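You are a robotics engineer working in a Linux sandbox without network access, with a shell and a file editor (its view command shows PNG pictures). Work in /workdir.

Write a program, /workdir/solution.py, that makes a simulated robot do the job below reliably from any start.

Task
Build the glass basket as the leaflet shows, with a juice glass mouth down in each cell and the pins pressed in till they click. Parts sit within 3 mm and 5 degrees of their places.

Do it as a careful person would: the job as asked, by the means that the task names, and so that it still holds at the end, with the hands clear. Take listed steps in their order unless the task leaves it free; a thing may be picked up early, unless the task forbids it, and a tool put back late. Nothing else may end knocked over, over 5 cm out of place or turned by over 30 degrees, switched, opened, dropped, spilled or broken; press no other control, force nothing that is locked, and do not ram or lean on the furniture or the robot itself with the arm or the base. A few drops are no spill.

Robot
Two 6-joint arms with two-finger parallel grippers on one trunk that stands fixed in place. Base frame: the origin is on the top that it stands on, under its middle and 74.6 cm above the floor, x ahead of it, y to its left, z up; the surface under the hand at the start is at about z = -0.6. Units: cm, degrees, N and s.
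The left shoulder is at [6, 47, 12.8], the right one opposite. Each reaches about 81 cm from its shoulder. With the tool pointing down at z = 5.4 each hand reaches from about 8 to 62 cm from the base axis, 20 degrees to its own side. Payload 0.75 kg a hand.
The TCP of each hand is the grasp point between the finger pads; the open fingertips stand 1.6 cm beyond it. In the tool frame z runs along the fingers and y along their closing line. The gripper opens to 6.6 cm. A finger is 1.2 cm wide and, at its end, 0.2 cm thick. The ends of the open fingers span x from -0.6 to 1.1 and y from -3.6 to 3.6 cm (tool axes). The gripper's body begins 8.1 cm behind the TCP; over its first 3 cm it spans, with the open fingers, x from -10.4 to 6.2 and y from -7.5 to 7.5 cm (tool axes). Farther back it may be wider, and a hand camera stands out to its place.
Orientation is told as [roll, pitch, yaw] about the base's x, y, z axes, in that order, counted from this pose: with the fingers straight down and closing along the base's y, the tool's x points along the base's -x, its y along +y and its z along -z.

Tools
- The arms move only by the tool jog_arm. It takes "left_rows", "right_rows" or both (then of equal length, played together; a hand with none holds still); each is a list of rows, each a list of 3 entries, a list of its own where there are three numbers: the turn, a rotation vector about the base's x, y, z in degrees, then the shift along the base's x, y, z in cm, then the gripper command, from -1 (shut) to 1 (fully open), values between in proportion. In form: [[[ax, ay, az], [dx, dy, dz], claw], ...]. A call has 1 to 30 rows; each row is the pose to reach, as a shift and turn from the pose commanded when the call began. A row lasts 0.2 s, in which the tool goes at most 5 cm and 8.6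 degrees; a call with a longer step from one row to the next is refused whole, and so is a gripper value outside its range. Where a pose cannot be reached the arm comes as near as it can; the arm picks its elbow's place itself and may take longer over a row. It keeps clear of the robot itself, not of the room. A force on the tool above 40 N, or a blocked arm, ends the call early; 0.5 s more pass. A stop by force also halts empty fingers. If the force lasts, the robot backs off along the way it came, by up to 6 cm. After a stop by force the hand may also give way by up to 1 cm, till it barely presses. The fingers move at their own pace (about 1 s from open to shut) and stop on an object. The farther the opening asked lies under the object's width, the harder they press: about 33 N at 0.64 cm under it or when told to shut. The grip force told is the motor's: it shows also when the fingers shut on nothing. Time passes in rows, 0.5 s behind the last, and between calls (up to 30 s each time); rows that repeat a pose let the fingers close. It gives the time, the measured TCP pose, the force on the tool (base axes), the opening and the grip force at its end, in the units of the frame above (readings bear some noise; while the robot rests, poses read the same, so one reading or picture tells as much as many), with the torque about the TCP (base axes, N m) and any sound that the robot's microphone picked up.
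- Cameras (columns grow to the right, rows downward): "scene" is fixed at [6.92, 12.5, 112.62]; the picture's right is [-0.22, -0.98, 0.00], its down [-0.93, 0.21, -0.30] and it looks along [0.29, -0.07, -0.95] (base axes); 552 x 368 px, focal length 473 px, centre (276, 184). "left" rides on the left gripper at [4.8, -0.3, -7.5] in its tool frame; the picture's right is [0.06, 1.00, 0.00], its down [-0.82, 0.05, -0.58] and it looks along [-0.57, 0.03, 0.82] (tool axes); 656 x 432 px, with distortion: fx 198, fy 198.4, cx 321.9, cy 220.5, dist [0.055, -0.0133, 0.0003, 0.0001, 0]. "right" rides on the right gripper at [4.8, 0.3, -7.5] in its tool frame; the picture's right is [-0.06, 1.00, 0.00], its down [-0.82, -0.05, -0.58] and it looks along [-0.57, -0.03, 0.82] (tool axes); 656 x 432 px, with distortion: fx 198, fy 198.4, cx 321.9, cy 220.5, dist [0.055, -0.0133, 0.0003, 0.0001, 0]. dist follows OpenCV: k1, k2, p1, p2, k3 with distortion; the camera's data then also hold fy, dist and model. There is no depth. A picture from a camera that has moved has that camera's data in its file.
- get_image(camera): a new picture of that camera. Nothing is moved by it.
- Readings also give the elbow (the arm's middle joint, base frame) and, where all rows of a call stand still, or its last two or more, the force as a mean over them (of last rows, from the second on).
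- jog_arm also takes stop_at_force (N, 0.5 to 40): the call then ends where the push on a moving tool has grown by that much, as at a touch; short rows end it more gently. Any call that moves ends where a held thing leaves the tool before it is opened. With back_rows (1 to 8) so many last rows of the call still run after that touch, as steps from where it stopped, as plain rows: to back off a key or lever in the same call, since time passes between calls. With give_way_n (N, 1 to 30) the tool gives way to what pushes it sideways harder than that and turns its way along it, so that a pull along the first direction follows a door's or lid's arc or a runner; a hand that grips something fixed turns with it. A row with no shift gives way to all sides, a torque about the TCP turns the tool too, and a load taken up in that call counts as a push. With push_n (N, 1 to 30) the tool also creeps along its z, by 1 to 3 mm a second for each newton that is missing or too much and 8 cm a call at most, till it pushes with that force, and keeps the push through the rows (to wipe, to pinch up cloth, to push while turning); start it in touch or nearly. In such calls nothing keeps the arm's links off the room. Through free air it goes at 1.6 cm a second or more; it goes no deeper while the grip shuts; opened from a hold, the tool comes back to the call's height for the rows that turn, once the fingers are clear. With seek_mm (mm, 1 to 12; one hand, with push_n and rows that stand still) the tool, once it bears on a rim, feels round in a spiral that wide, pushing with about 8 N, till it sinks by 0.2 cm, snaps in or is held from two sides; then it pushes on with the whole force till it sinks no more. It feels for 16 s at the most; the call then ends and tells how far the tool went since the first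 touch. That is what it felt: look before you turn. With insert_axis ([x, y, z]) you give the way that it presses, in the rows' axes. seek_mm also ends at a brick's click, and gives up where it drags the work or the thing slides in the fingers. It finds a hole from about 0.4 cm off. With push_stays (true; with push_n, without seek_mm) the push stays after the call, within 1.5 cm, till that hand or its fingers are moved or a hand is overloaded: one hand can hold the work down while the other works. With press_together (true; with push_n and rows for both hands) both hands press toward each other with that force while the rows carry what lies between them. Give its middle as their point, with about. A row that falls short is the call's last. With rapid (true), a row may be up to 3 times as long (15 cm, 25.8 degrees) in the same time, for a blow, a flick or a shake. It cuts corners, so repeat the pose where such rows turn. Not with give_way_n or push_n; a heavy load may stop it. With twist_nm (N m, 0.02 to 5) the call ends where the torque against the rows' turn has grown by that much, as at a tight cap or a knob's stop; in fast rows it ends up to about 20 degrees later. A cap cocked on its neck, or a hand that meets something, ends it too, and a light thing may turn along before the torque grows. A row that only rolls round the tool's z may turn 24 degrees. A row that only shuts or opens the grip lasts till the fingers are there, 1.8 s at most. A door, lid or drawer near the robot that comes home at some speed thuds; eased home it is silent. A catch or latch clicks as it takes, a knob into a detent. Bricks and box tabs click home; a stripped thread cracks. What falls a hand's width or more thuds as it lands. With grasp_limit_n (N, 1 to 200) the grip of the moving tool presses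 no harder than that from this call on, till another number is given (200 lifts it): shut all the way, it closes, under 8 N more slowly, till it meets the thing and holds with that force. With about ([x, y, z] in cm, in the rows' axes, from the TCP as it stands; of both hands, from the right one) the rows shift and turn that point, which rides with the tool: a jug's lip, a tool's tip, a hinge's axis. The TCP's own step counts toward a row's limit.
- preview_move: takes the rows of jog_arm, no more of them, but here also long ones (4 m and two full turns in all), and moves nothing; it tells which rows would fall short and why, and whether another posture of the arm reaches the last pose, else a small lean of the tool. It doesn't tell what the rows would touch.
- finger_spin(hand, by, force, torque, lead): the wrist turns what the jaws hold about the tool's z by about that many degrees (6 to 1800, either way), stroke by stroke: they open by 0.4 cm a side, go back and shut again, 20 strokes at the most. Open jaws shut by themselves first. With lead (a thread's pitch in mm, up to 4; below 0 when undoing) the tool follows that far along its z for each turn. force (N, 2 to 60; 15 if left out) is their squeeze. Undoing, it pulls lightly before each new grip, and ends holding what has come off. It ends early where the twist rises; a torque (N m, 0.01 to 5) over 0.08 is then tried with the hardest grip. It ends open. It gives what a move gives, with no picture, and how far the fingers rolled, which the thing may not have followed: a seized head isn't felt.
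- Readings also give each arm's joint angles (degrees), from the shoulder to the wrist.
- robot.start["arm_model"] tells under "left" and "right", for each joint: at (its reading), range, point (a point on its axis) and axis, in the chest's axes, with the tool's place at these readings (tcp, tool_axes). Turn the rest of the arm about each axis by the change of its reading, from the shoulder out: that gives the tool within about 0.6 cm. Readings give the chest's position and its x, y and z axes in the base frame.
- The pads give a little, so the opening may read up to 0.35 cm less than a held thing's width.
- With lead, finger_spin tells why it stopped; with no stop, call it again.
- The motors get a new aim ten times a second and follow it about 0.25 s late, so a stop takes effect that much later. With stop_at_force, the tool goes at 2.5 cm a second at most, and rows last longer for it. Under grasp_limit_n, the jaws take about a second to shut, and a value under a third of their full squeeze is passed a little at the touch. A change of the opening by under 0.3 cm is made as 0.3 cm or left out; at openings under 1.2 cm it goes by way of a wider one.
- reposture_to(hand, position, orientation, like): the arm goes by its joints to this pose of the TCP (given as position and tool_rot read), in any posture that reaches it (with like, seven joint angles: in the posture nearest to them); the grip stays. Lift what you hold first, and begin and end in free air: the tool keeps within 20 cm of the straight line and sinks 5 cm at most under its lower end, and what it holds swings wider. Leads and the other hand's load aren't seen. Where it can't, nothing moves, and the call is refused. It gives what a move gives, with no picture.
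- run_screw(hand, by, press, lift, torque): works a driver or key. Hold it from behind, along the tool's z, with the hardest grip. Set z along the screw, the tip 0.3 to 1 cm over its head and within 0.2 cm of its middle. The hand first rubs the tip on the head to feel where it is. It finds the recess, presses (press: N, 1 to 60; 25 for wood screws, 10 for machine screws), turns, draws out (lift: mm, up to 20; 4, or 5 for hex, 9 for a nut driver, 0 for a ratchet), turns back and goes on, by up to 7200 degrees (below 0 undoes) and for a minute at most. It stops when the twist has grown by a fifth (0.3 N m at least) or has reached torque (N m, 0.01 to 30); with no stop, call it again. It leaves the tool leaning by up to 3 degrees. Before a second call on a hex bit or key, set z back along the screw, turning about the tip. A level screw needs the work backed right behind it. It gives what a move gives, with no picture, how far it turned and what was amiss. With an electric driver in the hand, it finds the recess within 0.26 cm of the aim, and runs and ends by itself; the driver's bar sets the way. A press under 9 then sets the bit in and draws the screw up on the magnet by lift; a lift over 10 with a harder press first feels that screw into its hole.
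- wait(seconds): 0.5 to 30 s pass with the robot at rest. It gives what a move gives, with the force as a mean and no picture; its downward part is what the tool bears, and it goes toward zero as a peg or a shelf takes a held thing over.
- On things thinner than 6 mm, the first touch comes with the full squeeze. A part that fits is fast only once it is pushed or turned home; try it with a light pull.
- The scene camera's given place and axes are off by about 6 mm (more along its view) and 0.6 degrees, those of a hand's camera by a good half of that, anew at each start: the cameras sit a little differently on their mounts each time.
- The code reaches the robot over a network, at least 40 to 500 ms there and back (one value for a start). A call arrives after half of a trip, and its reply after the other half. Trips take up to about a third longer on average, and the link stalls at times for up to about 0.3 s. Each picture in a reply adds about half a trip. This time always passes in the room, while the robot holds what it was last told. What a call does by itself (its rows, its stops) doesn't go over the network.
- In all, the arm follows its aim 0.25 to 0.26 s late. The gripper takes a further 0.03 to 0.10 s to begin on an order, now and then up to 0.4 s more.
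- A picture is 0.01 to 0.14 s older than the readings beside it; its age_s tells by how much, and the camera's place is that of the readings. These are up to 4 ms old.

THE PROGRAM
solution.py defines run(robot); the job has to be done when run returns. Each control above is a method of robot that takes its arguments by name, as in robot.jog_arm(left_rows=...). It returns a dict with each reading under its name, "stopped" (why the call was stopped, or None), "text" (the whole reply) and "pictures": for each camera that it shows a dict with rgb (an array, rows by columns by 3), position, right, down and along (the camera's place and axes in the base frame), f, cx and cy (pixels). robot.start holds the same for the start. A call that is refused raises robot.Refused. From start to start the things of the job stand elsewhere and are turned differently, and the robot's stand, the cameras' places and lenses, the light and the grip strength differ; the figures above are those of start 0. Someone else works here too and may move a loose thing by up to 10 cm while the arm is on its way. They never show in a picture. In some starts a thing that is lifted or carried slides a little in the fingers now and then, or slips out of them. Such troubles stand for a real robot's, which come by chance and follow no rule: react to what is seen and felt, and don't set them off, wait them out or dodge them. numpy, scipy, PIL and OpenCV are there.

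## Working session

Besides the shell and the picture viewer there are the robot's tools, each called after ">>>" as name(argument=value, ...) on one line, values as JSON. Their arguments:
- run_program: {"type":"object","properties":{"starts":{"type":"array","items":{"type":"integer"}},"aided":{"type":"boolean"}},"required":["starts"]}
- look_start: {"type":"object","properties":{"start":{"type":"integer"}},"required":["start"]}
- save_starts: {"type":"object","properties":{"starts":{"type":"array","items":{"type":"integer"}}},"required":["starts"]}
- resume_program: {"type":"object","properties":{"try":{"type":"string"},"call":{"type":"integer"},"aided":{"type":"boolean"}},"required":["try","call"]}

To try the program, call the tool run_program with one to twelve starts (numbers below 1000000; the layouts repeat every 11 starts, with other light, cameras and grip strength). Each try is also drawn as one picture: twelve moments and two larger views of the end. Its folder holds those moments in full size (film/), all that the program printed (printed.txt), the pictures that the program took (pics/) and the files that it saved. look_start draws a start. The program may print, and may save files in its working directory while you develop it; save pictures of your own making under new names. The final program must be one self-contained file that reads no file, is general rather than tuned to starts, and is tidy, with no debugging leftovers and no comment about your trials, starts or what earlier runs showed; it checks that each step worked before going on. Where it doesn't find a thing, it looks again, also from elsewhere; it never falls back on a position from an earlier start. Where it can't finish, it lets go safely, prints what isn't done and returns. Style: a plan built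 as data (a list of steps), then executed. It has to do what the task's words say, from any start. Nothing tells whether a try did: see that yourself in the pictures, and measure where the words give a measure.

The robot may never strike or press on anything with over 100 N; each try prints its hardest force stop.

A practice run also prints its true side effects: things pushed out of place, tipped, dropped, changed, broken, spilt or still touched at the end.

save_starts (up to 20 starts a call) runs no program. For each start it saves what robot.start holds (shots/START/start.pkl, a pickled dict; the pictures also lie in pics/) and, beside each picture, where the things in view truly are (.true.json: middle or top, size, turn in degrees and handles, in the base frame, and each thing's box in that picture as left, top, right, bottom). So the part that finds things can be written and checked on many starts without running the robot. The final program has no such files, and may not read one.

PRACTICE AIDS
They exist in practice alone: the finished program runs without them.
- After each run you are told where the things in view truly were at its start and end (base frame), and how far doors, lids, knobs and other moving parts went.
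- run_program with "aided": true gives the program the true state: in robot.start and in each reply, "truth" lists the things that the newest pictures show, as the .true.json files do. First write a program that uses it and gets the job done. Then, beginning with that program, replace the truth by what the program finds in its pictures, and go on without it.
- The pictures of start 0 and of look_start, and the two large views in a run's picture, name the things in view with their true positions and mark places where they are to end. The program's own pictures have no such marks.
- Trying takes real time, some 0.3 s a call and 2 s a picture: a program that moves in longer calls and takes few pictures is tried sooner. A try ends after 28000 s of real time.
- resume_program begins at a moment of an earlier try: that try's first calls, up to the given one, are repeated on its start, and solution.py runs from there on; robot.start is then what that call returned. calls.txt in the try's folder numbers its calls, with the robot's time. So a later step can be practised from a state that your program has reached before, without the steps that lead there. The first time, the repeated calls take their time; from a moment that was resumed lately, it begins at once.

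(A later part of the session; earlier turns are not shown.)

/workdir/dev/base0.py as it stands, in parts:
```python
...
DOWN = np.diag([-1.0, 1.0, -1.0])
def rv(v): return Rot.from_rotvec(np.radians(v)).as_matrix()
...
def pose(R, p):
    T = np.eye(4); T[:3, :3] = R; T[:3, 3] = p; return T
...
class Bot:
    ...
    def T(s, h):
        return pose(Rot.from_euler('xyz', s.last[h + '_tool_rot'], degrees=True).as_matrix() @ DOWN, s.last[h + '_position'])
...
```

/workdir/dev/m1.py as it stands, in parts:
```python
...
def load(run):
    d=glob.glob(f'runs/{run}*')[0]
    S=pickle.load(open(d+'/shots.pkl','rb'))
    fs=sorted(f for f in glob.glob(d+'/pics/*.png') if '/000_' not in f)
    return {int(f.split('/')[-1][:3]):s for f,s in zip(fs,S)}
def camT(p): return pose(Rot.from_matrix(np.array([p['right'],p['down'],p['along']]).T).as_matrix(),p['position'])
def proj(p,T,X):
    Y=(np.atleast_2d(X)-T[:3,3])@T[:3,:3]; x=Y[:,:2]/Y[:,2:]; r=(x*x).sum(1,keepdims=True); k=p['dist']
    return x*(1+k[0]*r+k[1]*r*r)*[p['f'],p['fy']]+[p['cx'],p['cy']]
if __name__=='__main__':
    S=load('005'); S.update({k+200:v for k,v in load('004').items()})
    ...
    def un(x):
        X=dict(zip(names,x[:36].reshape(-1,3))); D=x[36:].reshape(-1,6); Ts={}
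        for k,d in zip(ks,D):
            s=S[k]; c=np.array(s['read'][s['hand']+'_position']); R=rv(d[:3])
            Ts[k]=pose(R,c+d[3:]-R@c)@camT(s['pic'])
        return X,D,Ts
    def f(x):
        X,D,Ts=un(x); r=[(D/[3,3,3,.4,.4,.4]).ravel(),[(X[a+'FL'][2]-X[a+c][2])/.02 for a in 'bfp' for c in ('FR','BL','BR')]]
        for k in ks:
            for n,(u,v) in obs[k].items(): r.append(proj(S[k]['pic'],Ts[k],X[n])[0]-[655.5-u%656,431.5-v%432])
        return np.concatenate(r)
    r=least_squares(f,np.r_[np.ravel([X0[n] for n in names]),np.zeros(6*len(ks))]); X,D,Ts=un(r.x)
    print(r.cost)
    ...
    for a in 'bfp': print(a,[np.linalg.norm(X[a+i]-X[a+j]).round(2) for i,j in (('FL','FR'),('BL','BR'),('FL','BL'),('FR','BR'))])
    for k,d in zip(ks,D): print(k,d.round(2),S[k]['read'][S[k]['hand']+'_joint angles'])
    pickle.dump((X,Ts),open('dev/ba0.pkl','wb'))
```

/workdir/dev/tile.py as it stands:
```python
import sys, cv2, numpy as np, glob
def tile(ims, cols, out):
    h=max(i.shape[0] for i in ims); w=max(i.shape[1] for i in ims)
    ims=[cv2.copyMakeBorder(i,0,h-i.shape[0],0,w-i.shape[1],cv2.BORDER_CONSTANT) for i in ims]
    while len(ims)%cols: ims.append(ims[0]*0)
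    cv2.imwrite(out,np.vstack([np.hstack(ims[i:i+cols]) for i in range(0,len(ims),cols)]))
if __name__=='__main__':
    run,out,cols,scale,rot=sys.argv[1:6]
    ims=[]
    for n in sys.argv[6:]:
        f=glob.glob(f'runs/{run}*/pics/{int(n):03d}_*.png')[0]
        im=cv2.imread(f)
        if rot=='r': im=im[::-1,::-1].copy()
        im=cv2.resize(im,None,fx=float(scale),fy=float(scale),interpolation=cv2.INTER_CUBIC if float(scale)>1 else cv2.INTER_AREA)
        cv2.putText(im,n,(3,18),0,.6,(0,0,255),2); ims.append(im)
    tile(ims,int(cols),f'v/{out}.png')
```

View /workdir/v/a.png

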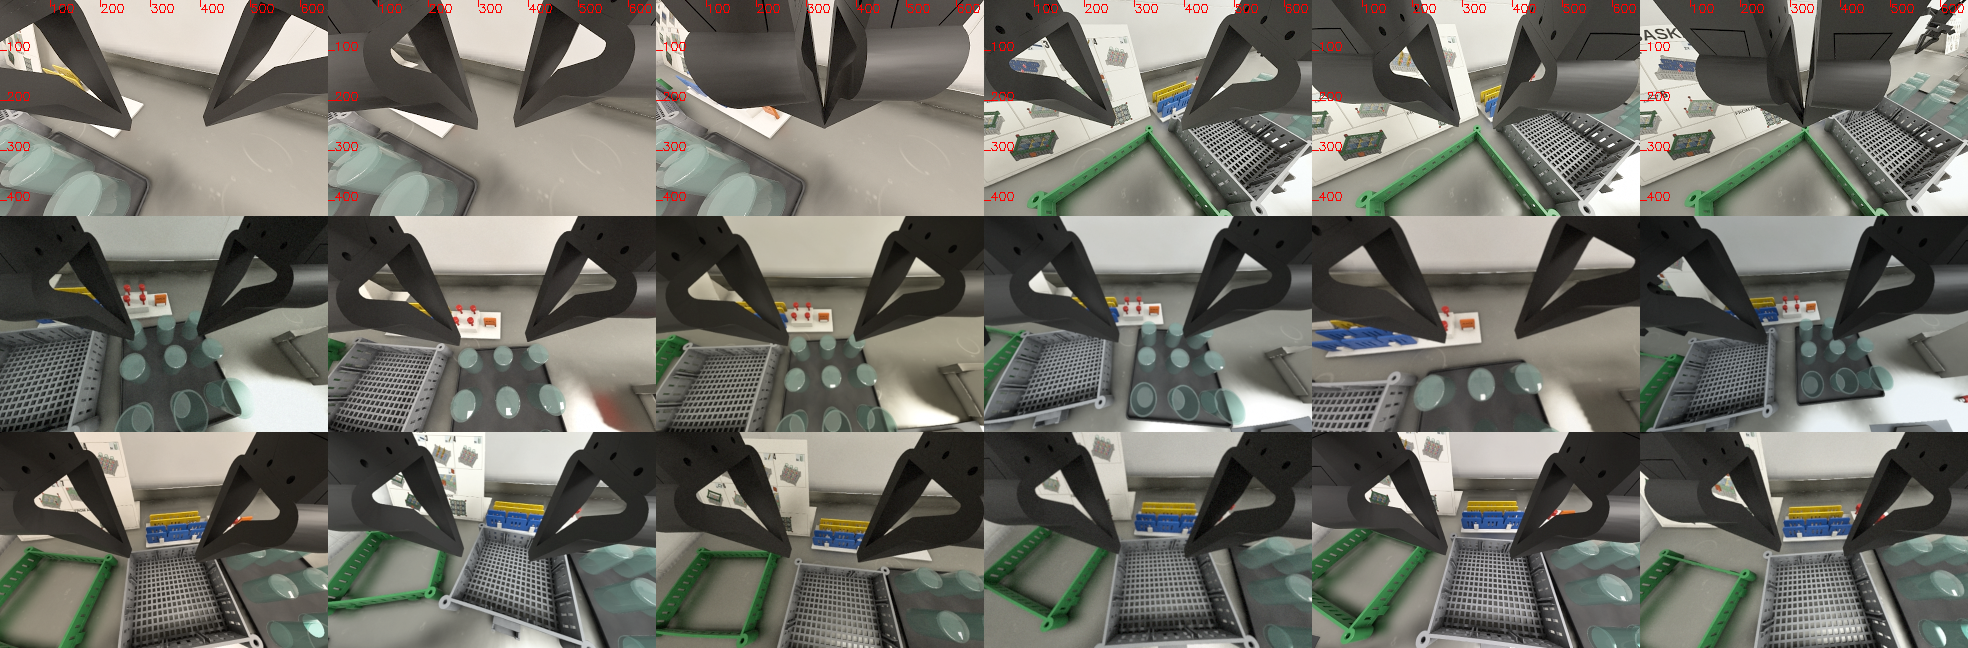

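```bash
cd /workdir; python3 - <<'E'
s=open('dev/m1.py').read()
s=s.replace("D=x[36:].reshape(-1,6); Ts={}","D=x[48:].reshape(-1,6); Ts={}; M=dict(left=x[36:42],right=x[42:48])")
s=s.replace("Ts[k]=pose(R,c+d[3:]-R@c)@camT(s['pic'])","m=M[s['hand']]; Q=Rot.from_euler('xyz',s['read'][s['hand']+'_tool_rot'],degrees=True).as_matrix()@DOWN; R=R@rv(Q@m[3:]); Ts[k]=pose(R,c+d[3:]-R@c)@camT(s['pic'])@pose(np.eye(3),m[:3])")
s=s.replace("r=[(D/[3,3,3,.4,.4,.4]).ravel(),","r=[(D/[1,1,1,.3,.3,.3]).ravel(),x[36:48]/([.3,.3,1,4,4,4]*2),").replace("np.zeros(6*len(ks))])","np.zeros(12+6*len(ks))],loss='soft_l1')")
s=s.replace("    for k,d in zip(ks,D): print(k,d.round(2),S[k]['read'][S[k]['hand']+'_joint angles'])","    print(r.x[36:48].round(2))\n    for k,d in zip(ks,D): print(k,d.round(2),{n:float(np.abs(proj(S[k]['pic'],Ts[k],X[n])[0]-[655.5-u%656,431.5-v%432]).max().round(1)) for n,(u,v) in obs[k].items()})")
open('dev/m1.py','w').write(s)
E
python3 dev/m1.py; cat > dev/rect.py <<'E'
from m1 import *
from tile import tile
def rect(pic,T,O,U,V,ur,vr,s,g=.8):
    """T camera pose in the object frame; plane O+u U+v V, v up"""
    u,v=np.meshgrid(np.arange(ur[0],ur[1],1/s),np.arange(vr[1],vr[0],-1/s))
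    X=np.array(O)+u.reshape(-1,1)*np.array(U)+v.reshape(-1,1)*np.array(V)
    Y=(X-T[:3,3])@T[:3,:3]; bad=(Y[:,2]<.4*np.linalg.norm(Y,axis=1))
    p=proj(pic,T,X); p[bad]=-9; p=p.reshape(*u.shape,2).astype(np.float32)
    c=cv2.remap(pic['rgb'][:,:,::-1],p[...,0],p[...,1],cv2.INTER_CUBIC); c=(255*(c/255.)**g).astype(np.uint8)
    for x in range(int(np.ceil(ur[0])),int(ur[1])+1):
        a=int(round((x-ur[0])*s)); cv2.putText(c,str(x),(a+2,12),0,.35,(0,0,255))
        for y in range(int(np.ceil(vr[0])),int(vr[1])+1):
            b=int(round((vr[1]-y)*s)); cv2.circle(c,(a,b),1,(0,0,255),-1); cv2.putText(c,str(y),(2,b),0,.35,(0,0,255))
    return c
E
cat > dev/m2.py <<'E'
from rect import *
S=load('005'); S.update({k+200:v for k,v in load('004').items()})
X,Ts=pickle.load(open('dev/ba0.pkl','rb'))
c=np.mean([X['b'+k] for k in ('FL','FR','BL','BR')],0); e=X['bBL']+X['bBR']-X['bFL']-X['bFR']
B=pose(rv([0,0,math.degrees(math.atan2(e[1],e[0]))]),c); Bi=np.linalg.inv(B); print(B)
ims=[rect(S[k]['pic'],Bi@Ts[k],[0,0,z],[0,-1,0],[1,0,0],(-14,14),(-13,13),22) for k,z in ((266,0),(20,-6.5),(42,-6.5),(37,-6.5))]
ims.append(np.vstack([rect(S[k]['pic'],Bi@Ts[k],[x,0,0],[0,-1,0],[0,0,1],(-14,14),(-8,.6),22) for k,x in ((42,9.6),(266,9.6),(42,-10))]))
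ims.append(np.vstack([rect(S[k]['pic'],Bi@Ts[k],[0,y,0],[1,0,0],[0,0,1],(-14,14),(-8,.6),22) for k,y in ((15,11.4),(15,-11),(259,-11.4))]))
tile(ims,3,'v/a.png')
E
python3 dev/m2.py
```

```text
69.04386932626952
bBL [44.1  11.28  6.01]
bBR [ 42.23 -12.82   6.01]
bFL [22.75 13.22  6.01]
bFR [ 20.95 -11.13   6.01]
fBL [43.63 43.97  4.3 ]
fBR [45.39 19.66  4.3 ]
fFL [21.5  41.59  4.29]
fFR [24.19 17.53  4.29]
pBL [ 56.99 -14.67   6.89]
pBR [ 57.07 -19.71   6.89]
pFL [ 51.85 -14.77   6.89]
pFR [ 51.83 -19.73   6.9 ]
b [np.float64(24.42), np.float64(24.18), np.float64(21.43), np.float64(21.35)]
f [np.float64(24.21), np.float64(24.37), np.float64(22.26), np.float64(21.3)]
p [np.float64(4.95), np.float64(5.04), np.float64(5.14), np.float64(5.23)]
[-0.56  0.08 -0.36 -0.32 -1.71  3.94  0.26  0.07  1.64  0.03  0.71 -1.22]
10 [ 0.87 -0.24 -1.22  0.63  0.02 -0.13] {'fBR': 0.9, 'fFR': 0.9, 'fBL': 0.4, 'bBL': 0.8, 'bFL': 0.5, 'pFL': 24.7, 'pBL': 12.8}
13 [-0.81 -0.67  0.6  -0.09  0.02  0.19] {'fFL': 0.0, 'fFR': 0.1, 'fBL': 0.6, 'fBR': 0.8}
15 [ 0.23 -1.47 -0.14  0.22  0.17  0.05] {'fBR': 0.3, 'fFR': 0.1, 'bBL': 0.3}
20 [-0.91 -0.38 -0.57 -0.1  -0.09  0.16] {'bBR': 0.1, 'bFR': 0.1, 'pBL': 0.9, 'pFL': 0.9, 'pBR': 0.5, 'pFR': 0.4}
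37 [-1.24  0.19  0.18 -0.1  -0.13 -0.1 ] {'fBR': 0.1, 'bBR': 0.0}
40 [-0.56  0.1   0.63  0.15  0.09 -0.1 ] {'fBR': 0.4, 'bBL': 0.3}
42 [ 0.22  2.41  0.8  -0.27 -0.84 -0.2 ] {'bFL': 1.2, 'bFR': 0.2, 'bBL': 0.2, 'fFR': 1.0}
47 [-0.38 -0.07 -1.03 -0.37 -0.09  0.13] {'bFR': 0.3, 'bBR': 0.1}
249 [ 0.3   0.08  0.78  0.09  0.15 -0.07] {'bBR': 0.3, 'pBL': 0.9, 'pBR': 0.9, 'pFR': 0.6}
252 [ 0.26  0.47  0.03 -0.02 -0.01  0.14] {'bFR': 0.7, 'bBR': 1.3, 'bBL': 3.6, 'pBL': 1.0, 'pBR': 0.3, 'pFL': 0.7, 'pFR': 0.5}
254 [ 0.05  0.04  0.4  -0.14  0.1  -0.09] {'bBR': 0.1, 'bBL': 0.1, 'pBL': 0.3, 'pBR': 0.2, 'pFL': 0.4, 'pFR': 0.6}
256 [-0.18  0.07 -0.52 -0.13  0.07  0.06] {'pBL': 0.5, 'pBR': 0.6, 'pFL': 0.2, 'pFR': 0.3}
259 [1.19 0.48 0.21 0.07 0.1  0.  ] {'bBR': 0.1, 'pBL': 0.7, 'pBR': 0.2, 'pFL': 0.7, 'pFR': 0.6}
263 [-0.79 -0.15 -0.42  0.16 -0.1  -0.05] {'bBR': 0.1, 'bBL': 0.2}
266 [-0.89 -0.11 -0.24  0.1   0.01  0.01] {'bFL': 2.0, 'bFR': 0.2, 'bBR': 0.2, 'bBL': 0.2, 'fFR': 1.5}
[[ 0.99640141  0.08475986  0.         32.50489707]
 [-0.08475986  0.99640141 -0.          0.13874214]
 [-0.          0.          1.          6.00904514]
 [ 0.          0.          0.          1.        ]]
```

View /workdir/v/a.png

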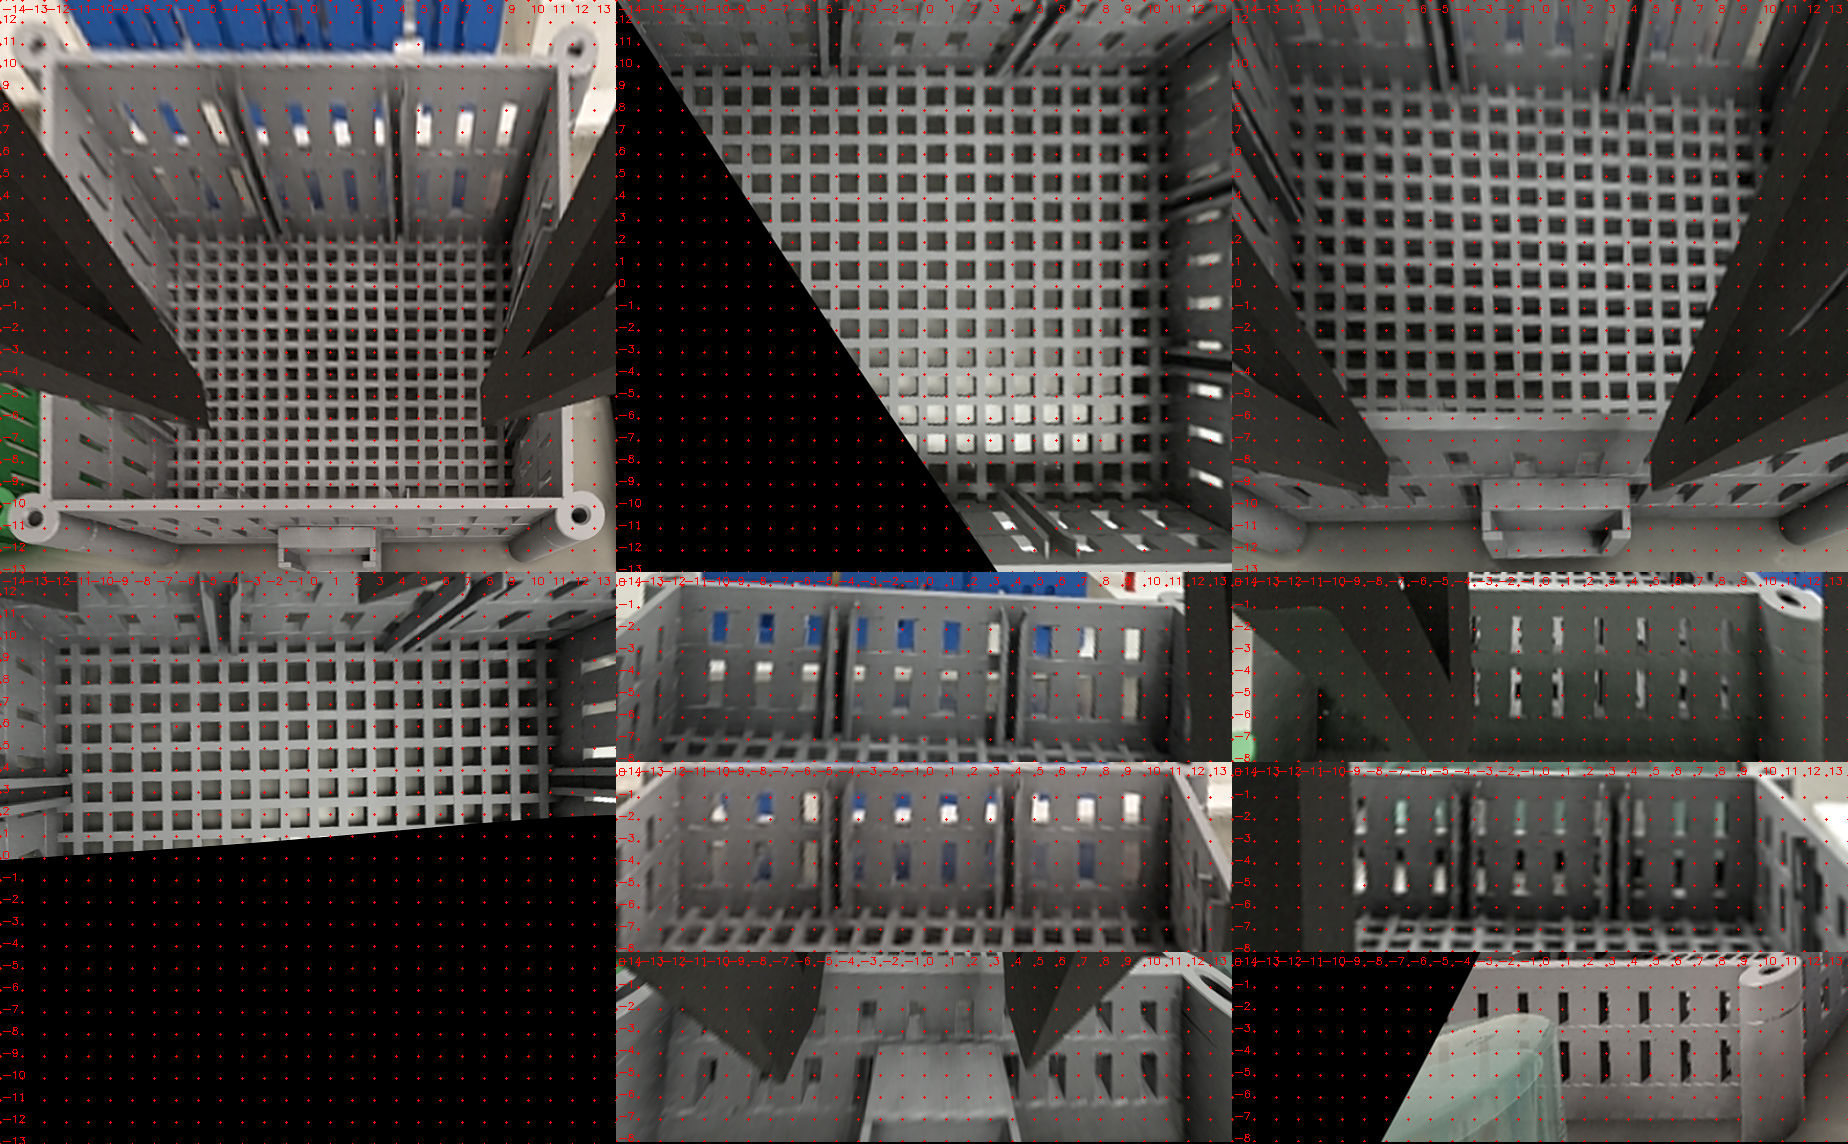

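```bash
cd /workdir; mkdir -p src; cat > src/a_math.py <<'E'
import math

import cv2
import numpy as np
from scipy.optimize import least_squares
from scipy.spatial.transform import Rotation


# ---------------------------------------------------------------- geometry

EX, EY, EZ = np.eye(3)
FINGERS_DOWN = np.diag([-1.0, 1.0, -1.0])


def rot(vector):
    return Rotation.from_rotvec(np.radians(vector)).as_matrix()


def rotvec(matrix):
    return np.degrees(Rotation.from_matrix(matrix[:3, :3]).as_rotvec())


def pose(place=(0, 0, 0), axes=np.eye(3)):
    result = np.eye(4)
    result[:3, :3], result[:3, 3] = axes[:3, :3], place
    return result


def flat(x, y, z, yaw=0.0):
    return pose((x, y, z), rot(yaw * EZ))


def inv(frame):
    return pose(-frame[:3, 3] @ frame[:3, :3], frame[:3, :3].T)


def apply(frame, points):
    return np.asarray(points, float) @ frame[:3, :3].T + frame[:3, 3]


def norm(vectors):
    return np.linalg.norm(vectors, axis=-1)


def unit(vectors):
    vectors = np.asarray(vectors, float)
    return vectors / np.maximum(norm(vectors), 1e-9)[..., None]


def bearing(vector):
    return math.degrees(math.atan2(vector[1], vector[0]))


def wrap(angle, period=360.0):
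    return (angle + period / 2) % period - period / 2


def lean(frame):
    """The angle between a frame's z and the z that it is given in."""
    return math.degrees(math.acos(np.clip(frame[2, 2], -1, 1)))


def gap_to(goal, frame):
    """The shift and the turn (six numbers) that take frame to goal."""
    return np.r_[goal[:3, 3] - frame[:3, 3], rotvec(goal[:3, :3] @ frame[:3, :3].T)]


def moved(frame, step, about=None):
    """The frame after a shift and a turn about its origin or another point."""
    about = frame[:3, 3] if about is None else about
    turn = rot(step[3:])
    return pose(about + step[:3] - turn @ about, turn) @ frame


def raised(frame, height):
    return pose(height * EZ) @ frame


def aim(heading, tilt, roll=0.0):
    """Tool axes with the fingers tilted from straight down toward a heading."""
    return rot(heading * EZ) @ rot(-tilt * EY) @ rot(roll * EZ) @ FINGERS_DOWN


E
cat > src/b_shape.py <<'E'
# ---------------------------------------------------------------- shapes

class Shape:
    """A solid, as points on its edges (with both faces' normals) and blocks that hide."""

    def __init__(self, colour=None):
        self.colour = colour
        self.points, self.face_a, self.face_b = np.zeros((3, 0, 3))
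        self.kinds = np.zeros(0, "U8")
        self.blocks = np.zeros((0, 2, 3))

    def edge(self, start, end, face_a, face_b, kind, spacing):
        count = max(1, round(norm(np.subtract(end, start)) / spacing))
        share = (np.arange(count)[:, None] + 0.5) / count
        self.points = np.vstack([self.points, start + share * np.subtract(end, start)])
        self.face_a = np.vstack([self.face_a, np.tile(unit(face_a), (count, 1))])
        self.face_b = np.vstack([self.face_b, np.tile(unit(face_b), (count, 1))])
        self.kinds = np.r_[self.kinds, [kind] * count]

    def outline(self, corners, normal, kind, spacing=0.5, hole=False):
        """The edges round a flat face, or round a hole in it."""
        corners = np.array(corners, float)
        following = np.roll(corners, -1, axis=0)
        sense = np.sign(np.cross(corners, following).sum(0) @ normal) * (-1 if hole else 1)
        for start, end in zip(corners, following):
            self.edge(start, end, normal, sense * np.cross(end - start, normal), kind, spacing)

    def panel(self, middle, half_u, half_v, normal, kind, spacing=0.5, hole=False):
        signs = ((1, 1), (-1, 1), (-1, -1), (1, -1))
        self.outline([middle + a * half_u + b * half_v for a, b in signs], normal, kind, spacing, hole)

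    def circle(self, middle, radius, normal, kind, count=16, hole=False):
        for out in spokes(count):
            point = middle + radius * out
            self.edge(point, point, normal, -out if hole else out, kind, 1)

    def mantle(self, foot, foot_radius, height, top_radius, count=36, spacing=0.5):
        """A round upright face: only its lines on the silhouette ever show."""
        slope = (foot_radius - top_radius) / height * EZ
        half = rot(180 / count * EZ)
        for out in spokes(count):
            self.edge(foot + foot_radius * out, foot + top_radius * out + height * EZ,
                      half @ out + slope, half.T @ out + slope, "mantle", spacing)

    def block(self, corner, opposite):
        self.blocks = np.vstack([self.blocks, [np.sort([corner, opposite], axis=0)]])

    def round_block(self, foot, radius, height):
        for half in np.array([[0.92, 0.38, 0], [0.7, 0.7, 0], [0.38, 0.92, 0]]) * radius:
            self.block(foot - half, foot + half + height * EZ)

    def box(self, corner, opposite, kind, spacing=0.5):
        """A block with the edges of its top and its upright edges."""
        low, high = np.sort([corner, opposite], axis=0)
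        middle, half = (low + high) / 2, (high - low) / 2
        self.block(low, high)
        self.panel(middle + half * EZ, half * EX, half * EY, EZ, kind, spacing)
        for a, b in CORNERS:
            self.edge(middle + half * (a, b, -1), middle + half * (a, b, 1), a * EX, b * EY, kind, spacing)

    def plate(self, outline, thickness, kind, spacing=0.5, hole=False):
        """Both faces of a plate that stands across x, from its (y, z) outline."""
        for side in (1, -1):
            self.outline([(side * thickness / 2, y, z) for y, z in outline], side * EX, kind, spacing, hole)


def spokes(count):
    angles = np.arange(count) * 2 * math.pi / count
    return np.c_[np.cos(angles), np.sin(angles), np.zeros(count)]


CORNERS = ((1, 1), (-1, 1), (-1, -1), (1, -1))


E
cat > dev/vis0.py <<'E'
def colour_score(rgb, colour):
    r, g, b = np.moveaxis(rgb, -1, 0)
    level = (r + g + b) / 3 + 40
    return {"blue": b - (r + g) / 2, "yellow": np.minimum(r, 1.3 * g) - b, "green": g - (r + b) / 2,
            "red": r - (g + b) / 2, "orange": r - b, "glass": 3 * ((g + b) / 2 - r)}[colour] / 130 + 0 * level

class View:
    def __init__(self, picture, camera):
        self.camera = camera
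        self.focal = np.array([picture["f"], picture["fy"]])
        self.centre = np.array([picture["cx"], picture["cy"]]) - 0.5
        self.dist = np.array(picture["dist"], float)
        self.rgb = cv2.GaussianBlur(picture["rgb"].astype(np.float32), (0, 0), 0.6)
        self.grey = np.sqrt(self.rgb.mean(2) / 40)
        dark = (self.rgb.max(2) < 62).astype(np.uint8); dark[:165] = 0
        dark = cv2.morphologyEx(dark, cv2.MORPH_OPEN, np.ones((5, 5)))
        self.clear = 1 - cv2.dilate(dark, np.ones((9, 9))).astype(np.float32)
        self.clear[225:, :60] = 0; self.clear[225:, -60:] = 0

    def pixels(self, points):
        """Pixels of points that are given in the camera's frame."""
        x, y = np.moveaxis(points[..., :2] / np.maximum(points[..., 2:], 0.4 * norm(points)[..., None]), -1, 0)
        k1, k2, p1, p2 = self.dist[:4]
        r2 = x * x + y * y
        scale = 1 + r2 * (k1 + k2 * r2) + 2 * (p1 * y + p2 * x)
        return np.stack([x * scale + p2 * r2, y * scale + p1 * r2], -1) * self.focal + self.centre

def sample(image, pixels):
    grid = pixels.astype(np.float32).reshape(len(pixels), -1, 2)
    return cv2.remap(image, grid, None, cv2.INTER_LINEAR).reshape(pixels.shape[:-1] + image.shape[2:])

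def hidden(points, eye, blocks):
    if not len(blocks) or not len(points): return np.zeros(len(points), bool)
    rays = points - eye
    rays[np.abs(rays) < 1e-9] = 1e-9
    blocks = blocks + np.array([[0.02], [-0.02]])
    t = (blocks - eye)[None] / rays[:, None, None]
    enter, leave = t.min(2).max(2), t.max(2).min(2)
    return ((enter < leave) & (enter < 1) & (enter > 0)).any(1)

def visible(view, shape, T, others=()):
    """T object in camera frame."""
    eye = inv(T)[:3, 3]
    back = unit(eye - shape.points)
    ca, cb = (shape.face_a * back).sum(1), (shape.face_b * back).sum(1)
    outline = (ca > 0) != (cb > 0)
    ok = (outline | ((ca > 0) & (shape.kinds != "mantle")))
    X = apply(T, shape.points)
    ok &= X[:, 2] > 0.41 * norm(X)
    i = np.flatnonzero(ok)
    if len(i): i = i[sample(view.clear, view.pixels(X[i])) > 0.99]
    i = i[~hidden(shape.points[i], eye, shape.blocks)]
    for s, U in others:
        Ui = inv(U)
        i = i[~hidden(apply(Ui, X[i]), Ui[:3, 3], s.blocks)]
    a, b = shape.face_a[i], shape.face_b[i]
    along = unit(np.cross(a, b))
    # toward the outside of the silhouette, or from face a to face b
    out = np.where(outline[i, None], a + b, b - a)
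    px = view.pixels(X[i])
    tangent = unit(view.pixels(X[i] + 0.01 * along @ T[:3, :3].T) - px)
    normal = tangent[:, ::-1] * (1, -1)
    normal *= np.sign(((view.pixels(X[i] + 0.01 * out @ T[:3, :3].T) - px) * normal).sum(1))[:, None]
    lit = (a[:, 2] > 0.7) & (ca[i] > 0)
    return i, px, normal, outline[i], lit

def measure(view, shape, T, reach, others=()):
    i, px, normal, outline, lit = visible(view, shape, T, others)
    if not len(i): return i, px, normal, np.zeros(0)
    t = np.arange(-reach - 1.5, reach + 1.6, 0.5)
    line = px[:, None] + t[:, None] * normal[:, None]
    side = normal[:, None, ::-1] * (0.8, -0.8)
    def fall(image):
        p = sample(image, line + side) + sample(image, line - side)
        return (p[:, :-4] - p[:, 4:]) / 2
    g = fall(view.grey)
    wrong = np.where(lit, np.where(outline, 0.3, 0), 1)[:, None]
    g = np.maximum(g, -wrong * g)
    if shape.colour:
        c = fall(colour_score(view.rgb, shape.colour))
        g = np.where(outline[:, None], np.maximum(c, 0) + 0.3 * g * lit[:, None], g * lit[:, None] * (np.abs(c).max(1, keepdims=True) < .3))
    g = g * (sample(view.clear, line[:, 2:-2]) > 0.5)
    t = t[2:-2]
    peak = (g[:, 1:-1] >= g[:, :-2]) & (g[:, 1:-1] > g[:, 2:])
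    merit = peak * np.minimum(g[:, 1:-1], 0.25) * np.exp(-0.5 * (t[1:-1] / (0.6 * reach)) ** 2)
    k = merit.argmax(1) + 1; n = np.arange(len(i))
    l, m, r = g[n, k - 1], g[n, k], g[n, k + 1]
    offset = t[k] + 0.25 * (r - l) / np.maximum(2 * m - l - r, 1e-6)
    weight = np.clip((m - 0.03) / 0.15, 0, 1) * (merit.max(1) > 0)
    offset[weight == 0] = 0
    return i, px + offset[:, None] * normal, normal, weight

def fit(view, shape, T, sigma=(1, 1, 1, 3, 3, 3), reaches=(8, 6, 4, 3, 2, 2), others=(), about=None):
    T0 = T; about = np.array([0, 0, 9.]) if about is None else about
    x = np.zeros(6); sigma = np.array(sigma, float)
    for reach in reaches:
        i, found, normal, weight = measure(view, shape, T, reach, others)
        if len(i) < 5: return T, 0, 0
        for _ in range(3):
            X = apply(T, shape.points[i]); px = view.pixels(X)
            miss = ((found - px) * normal).sum(1)
            pull = np.stack([((view.pixels(X + 0.01 * e) - px) * normal).sum(1) * 100 for e in np.eye(3)], 1)
            J = np.c_[pull, np.radians(np.cross(X - about - x[:3], pull))]
            w = weight / (1 + (miss / (0.25 * reach)) ** 2) / (0.5 * reach) ** 2
            x += np.linalg.solve(J.T @ (J * w[:, None]) + np.diag(sigma ** -2), J.T @ (w * miss) - x / sigma ** 2)
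            T = moved(T0, x, about)
    good = np.minimum(1, weight * 2) * np.exp(-0.5 * (miss / 0.7) ** 2)
    return T, good.mean(), len(i)
E
cat > dev/off.py <<'E'
import sys,pickle,glob; sys.path.insert(0,'dev')
for f in ('src/a_math.py','src/b_shape.py','dev/vis0.py'): exec(open(f).read())
from m1 import load,camT
from rect import rect
from tile import tile
np.set_printoptions(suppress=True,linewidth=200,precision=3)
def toolT(s): h=s['hand']; return pose(s['read'][h+'_position'],Rotation.from_euler('xyz',s['read'][h+'_tool_rot'],degrees=True).as_matrix()@FINGERS_DOWN)
def cam0(s):
    m=np.array(dict(left=[-0.56,0.08,-0.36,-0.32,-1.71,3.94],right=[0.26,0.07,1.64,0.03,0.71,-1.22])[s['hand']]); T=toolT(s)
    return T@pose(axes=rot(m[3:]))@inv(T)@camT(s['pic'])@pose(m[:3])
def draw(view,items,scale=1,reach=2):
    im=cv2.resize((255*(view.rgb[:,:,::-1]/255)**.8).astype(np.uint8),None,fx=scale,fy=scale,interpolation=cv2.INTER_CUBIC)
    for n,(sh,T) in enumerate(items):
        o=items[:n]+items[n+1:]
        i,f,nn,w=measure(view,sh,T,reach,o); px=view.pixels(apply(T,sh.points[i]))
        for p,q,ww in zip(px,f,w):
            a=((p+.5)*scale).astype(int); im[a[1]-(scale>1):a[1]+1,a[0]-(scale>1):a[0]+1]=(0,255,255) if ww>.2 and norm(p-q)<.8 else (255,0,255)
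    return im[::-1,::-1].copy()
def joint(make,P,views,Ts,free,iters=(3,2,2,1.5),others=None):
    """fit shape numbers and one pose per view"""
    ks=list(Ts)
    for reach in iters:
        sh=make(**P); dP=[]
        for n in free:
            q=make(**{**P,n:P[n]+1e-5}).points
            dP.append((q-sh.points)/1e-5 if len(q)==len(sh.points) else (sh.points-make(**{**P,n:P[n]-1e-5}).points)/1e-5)
        N=len(free)+6*len(ks); H=np.eye(N)*.1; H[:len(free),:len(free)]*=100; g=np.zeros(N); tot=[]
        for j,k in enumerate(ks):
            v=views[k];T=Ts[k]; i,found,normal,weight=measure(v,sh,T,reach,others(k) if others else ())
            X=apply(T,sh.points[i]); px=v.pixels(X); miss=((found-px)*normal).sum(1)
            pull=np.stack([((v.pixels(X+.01*e)-px)*normal).sum(1)*100 for e in np.eye(3)],1)
            J=np.zeros((len(i),N)); J[:,len(free)+6*j:][:,:6]=np.c_[pull,np.radians(np.cross(X,pull))]
            for m,d in enumerate(dP): J[:,m]=((d[i]@T[:3,:3].T)*pull).sum(1)
            w=weight/(1+(miss/(.25*reach))**2); H+=J.T@(J*w[:,None]); g+=J.T@(w*miss); tot.append(np.abs(miss[weight>.3]))
        x=np.linalg.solve(H,g)*1.3
        for m,n in enumerate(free): P[n]=float(P[n]+x[m])
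        for j,k in enumerate(ks): Ts[k]=moved(Ts[k],x[len(free)+6*j:][:6],np.zeros(3))
    print('median miss',np.median(np.concatenate(tot)).round(3),{k:round(v,3) for k,v in P.items()})
E
cat > dev/m3.py <<'E'
from off import *
S=load('005'); S.update({k+200:v for k,v in load('004').items()})
def basket(ix,iy,wall,floor,px,py,pr,hr,pitchx,pitchy,hole,sx,sy,sw,z1,z2,z3,z4):
    s=Shape()
    s.panel(0*EZ,ix*EX,iy*EY,EZ,'rim',.4,True)
    for out,along,d,l,sp in ((EX,EY,ix,iy,sy),(-EX,EY,ix,iy,sy),(EY,EX,iy,ix,sx),(-EY,EX,iy,ix,sx)):
        s.edge(out*(d+wall)-along*(l-.3),out*(d+wall)+along*(l-.3),EZ,out,'rim',.4)
        s.block(out*d-along*(l+wall)-7*EZ,out*(d+wall)+along*(l+wall))
        for k in np.arange(10)-4.5:
            for a,b in ((z1,z2),(z3,z4)):
                for n,dd in ((out,d+wall),(-out,d)): s.panel(out*dd+along*k*sp+(a+b)/2*EZ,along*sw/2,(a-b)/2*EZ,n,'slot',.8,True)
    for a,b in CORNERS:
        c=np.array([a*px,b*py,0]); s.circle(c,pr,EZ,'post',24); s.circle(c,hr,EZ,'post',12,True); s.round_block(c-7*EZ,pr,7)
    for i in np.arange(14)-6.5:
        for j in np.arange(16)-7.5: s.panel(np.array([i*pitchx,j*pitchy,floor]),hole/2*EX,hole/2*EY,EZ,'grid',1,True)
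    return s
if __name__=='__main__':
    P=dict(ix=9.8,iy=11.3,wall=.4,floor=-6.55,px=10.7,py=12.2,pr=1.1,hr=.37,pitchx=1.3,pitchy=1.3,hole=.8,sx=1.8,sy=2.1,sw=.6,z1=-1.2,z2=-2.8,z3=-3.8,z4=-5.5)
    B=flat(32.5,.14,6.01,-4.86); sh=basket(**P); X,T0=pickle.load(open('dev/ba0.pkl','rb'))
    views={};Ts={}; rng=np.random.default_rng(0)
    for k in (15,20,23,26,30,33,35,37,40,42,47,50,85,87,249,254,263,266,268):
        v=views[k]=View(S[k]['pic'],None); T=inv(T0.get(k,cam0(S[k])))@B
        best=fit(v,sh,T)
        for n in range(25):
            if best[1]>.6: break
            r=fit(v,sh,moved(T,rng.normal(size=6)*[.4,.4,.4,1,1,1],np.array([0,0,9.])) if n%2 else best[0]@pose([*rng.integers(-1,2,2)*1.3,0]))
            if r[1]>best[1]: best=r
        Ts[k]=best[0]; print(k,n,round(best[1],2),best[2],end='; ')
    joint(basket,P,views,Ts,[n for n in P if n!='py'],(3,3,2,2,2,2,1.5,1.5))
    print({k:round(float(fit(views[k],basket(**P),Ts[k],reaches=(2,))[1]),2) for k in Ts})
    pickle.dump((P,Ts),open('dev/ba1.pkl','wb'))
    tile([draw(views[k],[(basket(**P),Ts[k])],2)[300:] for k in (37,266)],1,'v/a.png')
E
time python3 dev/m3.py
```

```text
15 0 0.8 653; 20 0 0.71 1141; 23 2 0.77 1105; 26 1 0.64 1020; 30 0 0.65 892; 33 1 0.63 622; 35 24 0.54 537; 37 24 0.6 699; 40 0 0.61 490; 42 0 0.69 659; 47 14 0.64 616; 50 0 0.7 594; 85 0 0.73 1355; 87 0 0.65 937; 249 0 0.75 950; 254 0 0.63 557; 263 0 0.74 1432; 266 0 0.64 1153; 268 24 0.59 827; median miss 0.161 {'ix': 9.887, 'iy': 11.412, 'wall': 0.487, 'floor': -6.43, 'px': 10.679, 'py': 12.2, 'pr': 1.122, 'hr': 0.344, 'pitchx': 1.31, 'pitchy': 1.311, 'hole': 0.86, 'sx': 1.83, 'sy': 2.091, 'sw': 0.5, 'z1': -1.146, 'z2': -2.696, 'z3': -3.357, 'z4': -5.459}
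{15: 0.85, 20: 0.81, 23: 0.87, 26: 0.74, 30: 0.72, 33: 0.8, 35: 0.77, 37: 0.81, 40: 0.76, 42: 0.8, 47: 0.81, 50: 0.81, 85: 0.84, 87: 0.84, 249: 0.84, 254: 0.81, 263: 0.84, 266: 0.79, 268: 0.66}
real	0m20.940s
user	0m22.605s
sys	0m0.208s
```

View /workdir/v/a.png

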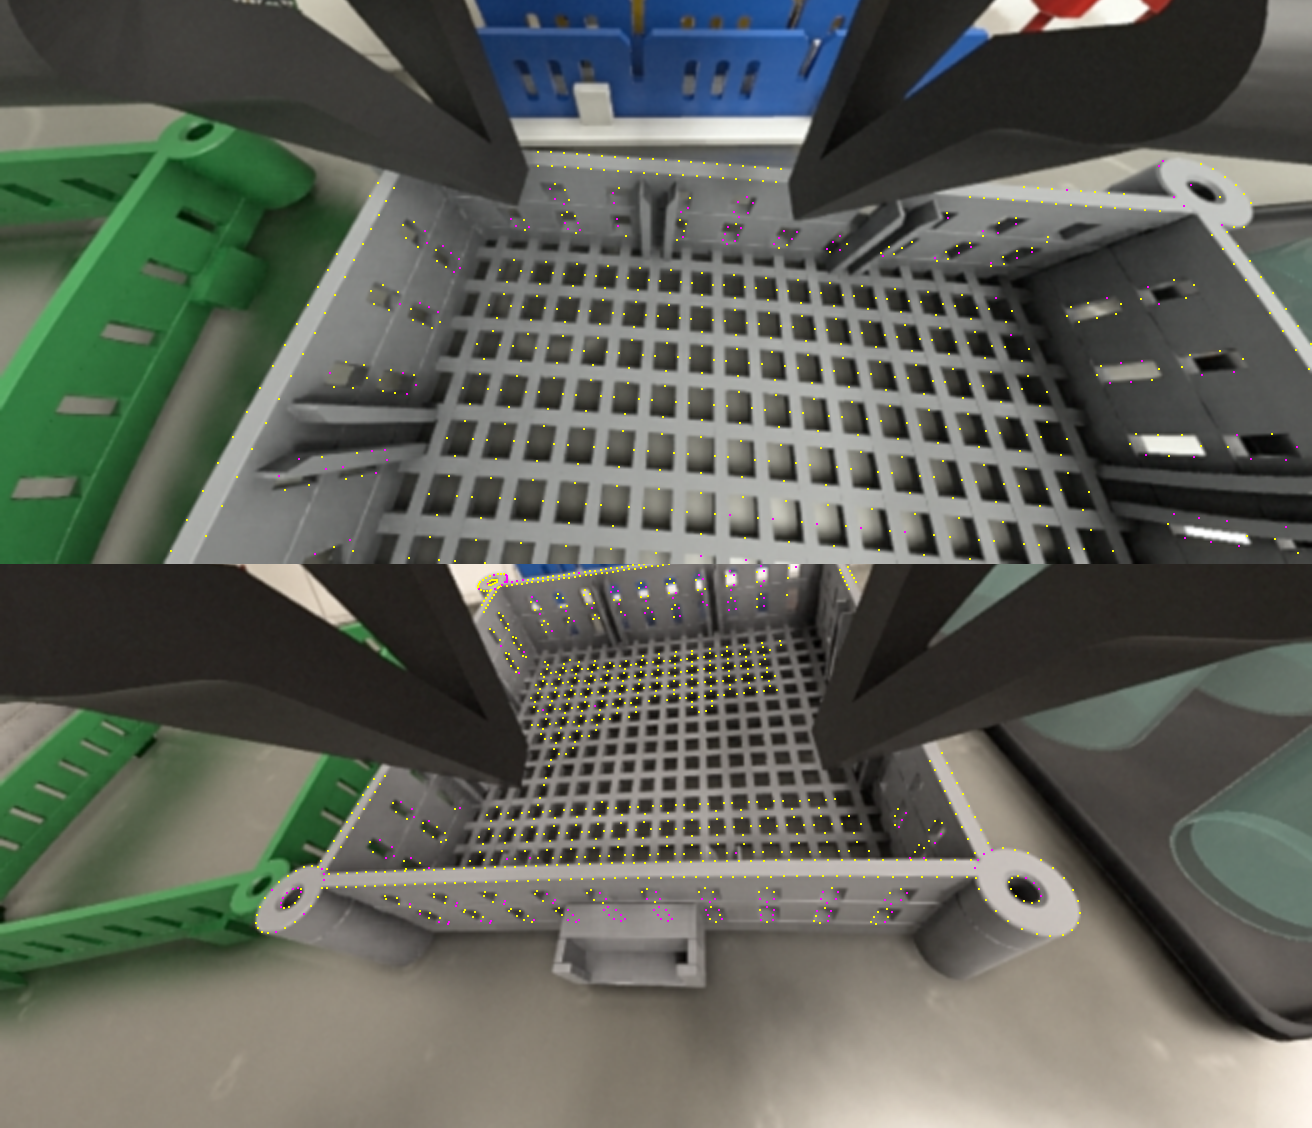

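```bash
cd /workdir; sed -i 's/py=12.2/py=12.1/; s/px=10.7/px=10.6/; s/wall=.4,floor=-6.55/wall=.5,floor=-6.4/; s/z3=-3.8,z4=-5.5/z3=-3.5,z4=-5.4/' dev/m3.py; python3 dev/m3.py | sed 's/.*median/median/' | head -1; cat >> dev/off.py <<'E'
def rayof(pic,T,x,y):
    """T object in camera; x,y in the rotated picture (pixel-corner coordinates)"""
    K=np.array([[pic['f'],0,pic['cx']],[0,pic['fy'],pic['cy']],[0,0,1]])
    xy=cv2.undistortPointsIter(np.array([[[656-x,432-y]]],float),K,np.array(pic['dist'],float),None,None,(3,50,1e-6))[0,0]; C=inv(T)
    return C[:3,3],unit(C[:3,:3]@np.r_[xy,1])
def tri(S,Ts,*obs):
    A=np.zeros((3,3));b=np.zeros(3); R=[rayof(S[k]['pic'],Ts[k],x,y) for k,x,y in obs]
    for o,d in R: M=np.eye(3)-np.outer(d,d); A+=M; b+=M@o
    p=np.linalg.solve(A,b); return p.round(2),round(float(max(norm(np.cross(p-o,d)) for o,d in R)),2)
def onplane(S,Ts,k,x,y,ax,val):
    o,d=rayof(S[k]['pic'],Ts[k],x,y); return (o+d*(val-o[ax])/d[ax]).round(2)
E
cat > dev/m4.py <<'E'
from off import *
S=load('005'); S.update({k+200:v for k,v in load('004').items()})
P,Ts=pickle.load(open('dev/ba1.pkl','rb'))
c42=lambda x,y:(42,280+(x-600)/4.6,220+(y-440)/4.6) if x>=600 else (42,280+x/4.6,220+(y-440)/4.6)
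c45=lambda x,y:(45,280+(x-600)/4.6,170+(y-440)/4.6)
c47=lambda x,y:(47,250+(x-1200)/4,215+(y-440)/4)
print('pocket wall L',tri(S,Ts,c42(129,568),c45(745,610),c47(1367,812)))
print('pocket front L',tri(S,Ts,c42(108,712),c45(734,671),c47(1508,820)))
print('pocket front R',tri(S,Ts,c42(492,740),c45(1075,680),c47(1526,522)))
print('pocket bottom front L',onplane(S,Ts,*c45(735,815),0,-12.4),onplane(S,Ts,*c45(780,797),0,-12.4))
print('pin BL',tri(S,Ts,(249,247,168),(254,312,240),(20,254,173)))
print('pin FR',tri(S,Ts,(249,275,195),(254,328,299),(20,297,167)))
print('pin FL',tri(S,Ts,(254,281,275),(20,278,180)))
print('plate FR',tri(S,Ts,(249,342,235),(254,436,430)), 'BR',tri(S,Ts,(249,339,181),(254,443,306)))
print('blue1 top left',tri(S,Ts,(40,326,196),(50,213,385)), onplane(S,Ts,50,213,385,2,-1.2),onplane(S,Ts,50,392,240,2,-1.2))
print('frame BR',tri(S,Ts,(15,189,261),(37,100,216),(40,201,255)),'FR',tri(S,Ts,(15,522,280),(42,95,219),(266,130,311)))
R=lambda k,O,U,V,ur,vr,s:rect(S[k]['pic'],inv(Ts[k]),O,U,V,ur,vr,s)
tile([R(37,[0,11.3,0],EX,EZ,(1.5,5.5),(-7,.5),60),R(37,[0,10.7,0],EX,EZ,(1.5,5.5),(-7,.5),60),R(37,[9.8,0,0],EY,EZ,(2,6),(-7,.5),60),R(37,[9.2,0,0],EY,EZ,(2,6),(-7,.5),60),R(42,[9.2,0,0],EY,EZ,(2,6),(-7,.5),60),R(42,[0,0,-3.2],EX,EY,(-13.5,-9.5),(-3.7,3.7),60),R(47,[0,0,-3.2],EX,EY,(-13.5,-9.5),(-3.7,3.7),60)],7,'v/a.png')
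E
python3 dev/m4.py
```

```text
median miss 0.164 {'ix': 9.807, 'iy': 11.319, 'wall': 0.483, 'floor': -6.377, 'px': 10.593, 'py': 12.1, 'pr': 1.113, 'hr': 0.344, 'pitchx': 1.299, 'pitchy': 1.3, 'hole': 0.853, 'sx': 1.815, 'sy': 2.075, 'sw': 0.498, 'z1': -1.136, 'z2': -2.676, 'z3': -3.329, 'z4': -5.417}Traceback (most recent call last):
  File "/workdir/dev/m4.py", line 7, in <module>
    print('pocket wall L',tri(S,Ts,c42(129,568),c45(745,610),c47(1367,812)))
                          ~~~^^^^^^^^^^^^^^^^^^^^^^^^^^^^^^^^^^^^^^^^^^^^^^
  File "/workdir/dev/off.py", line 45, in tri
    A=np.zeros((3,3));b=np.zeros(3); R=[rayof(S[k]['pic'],Ts[k],x,y) for k,x,y in obs]
                                                          ~~^^^
KeyError: 45
```

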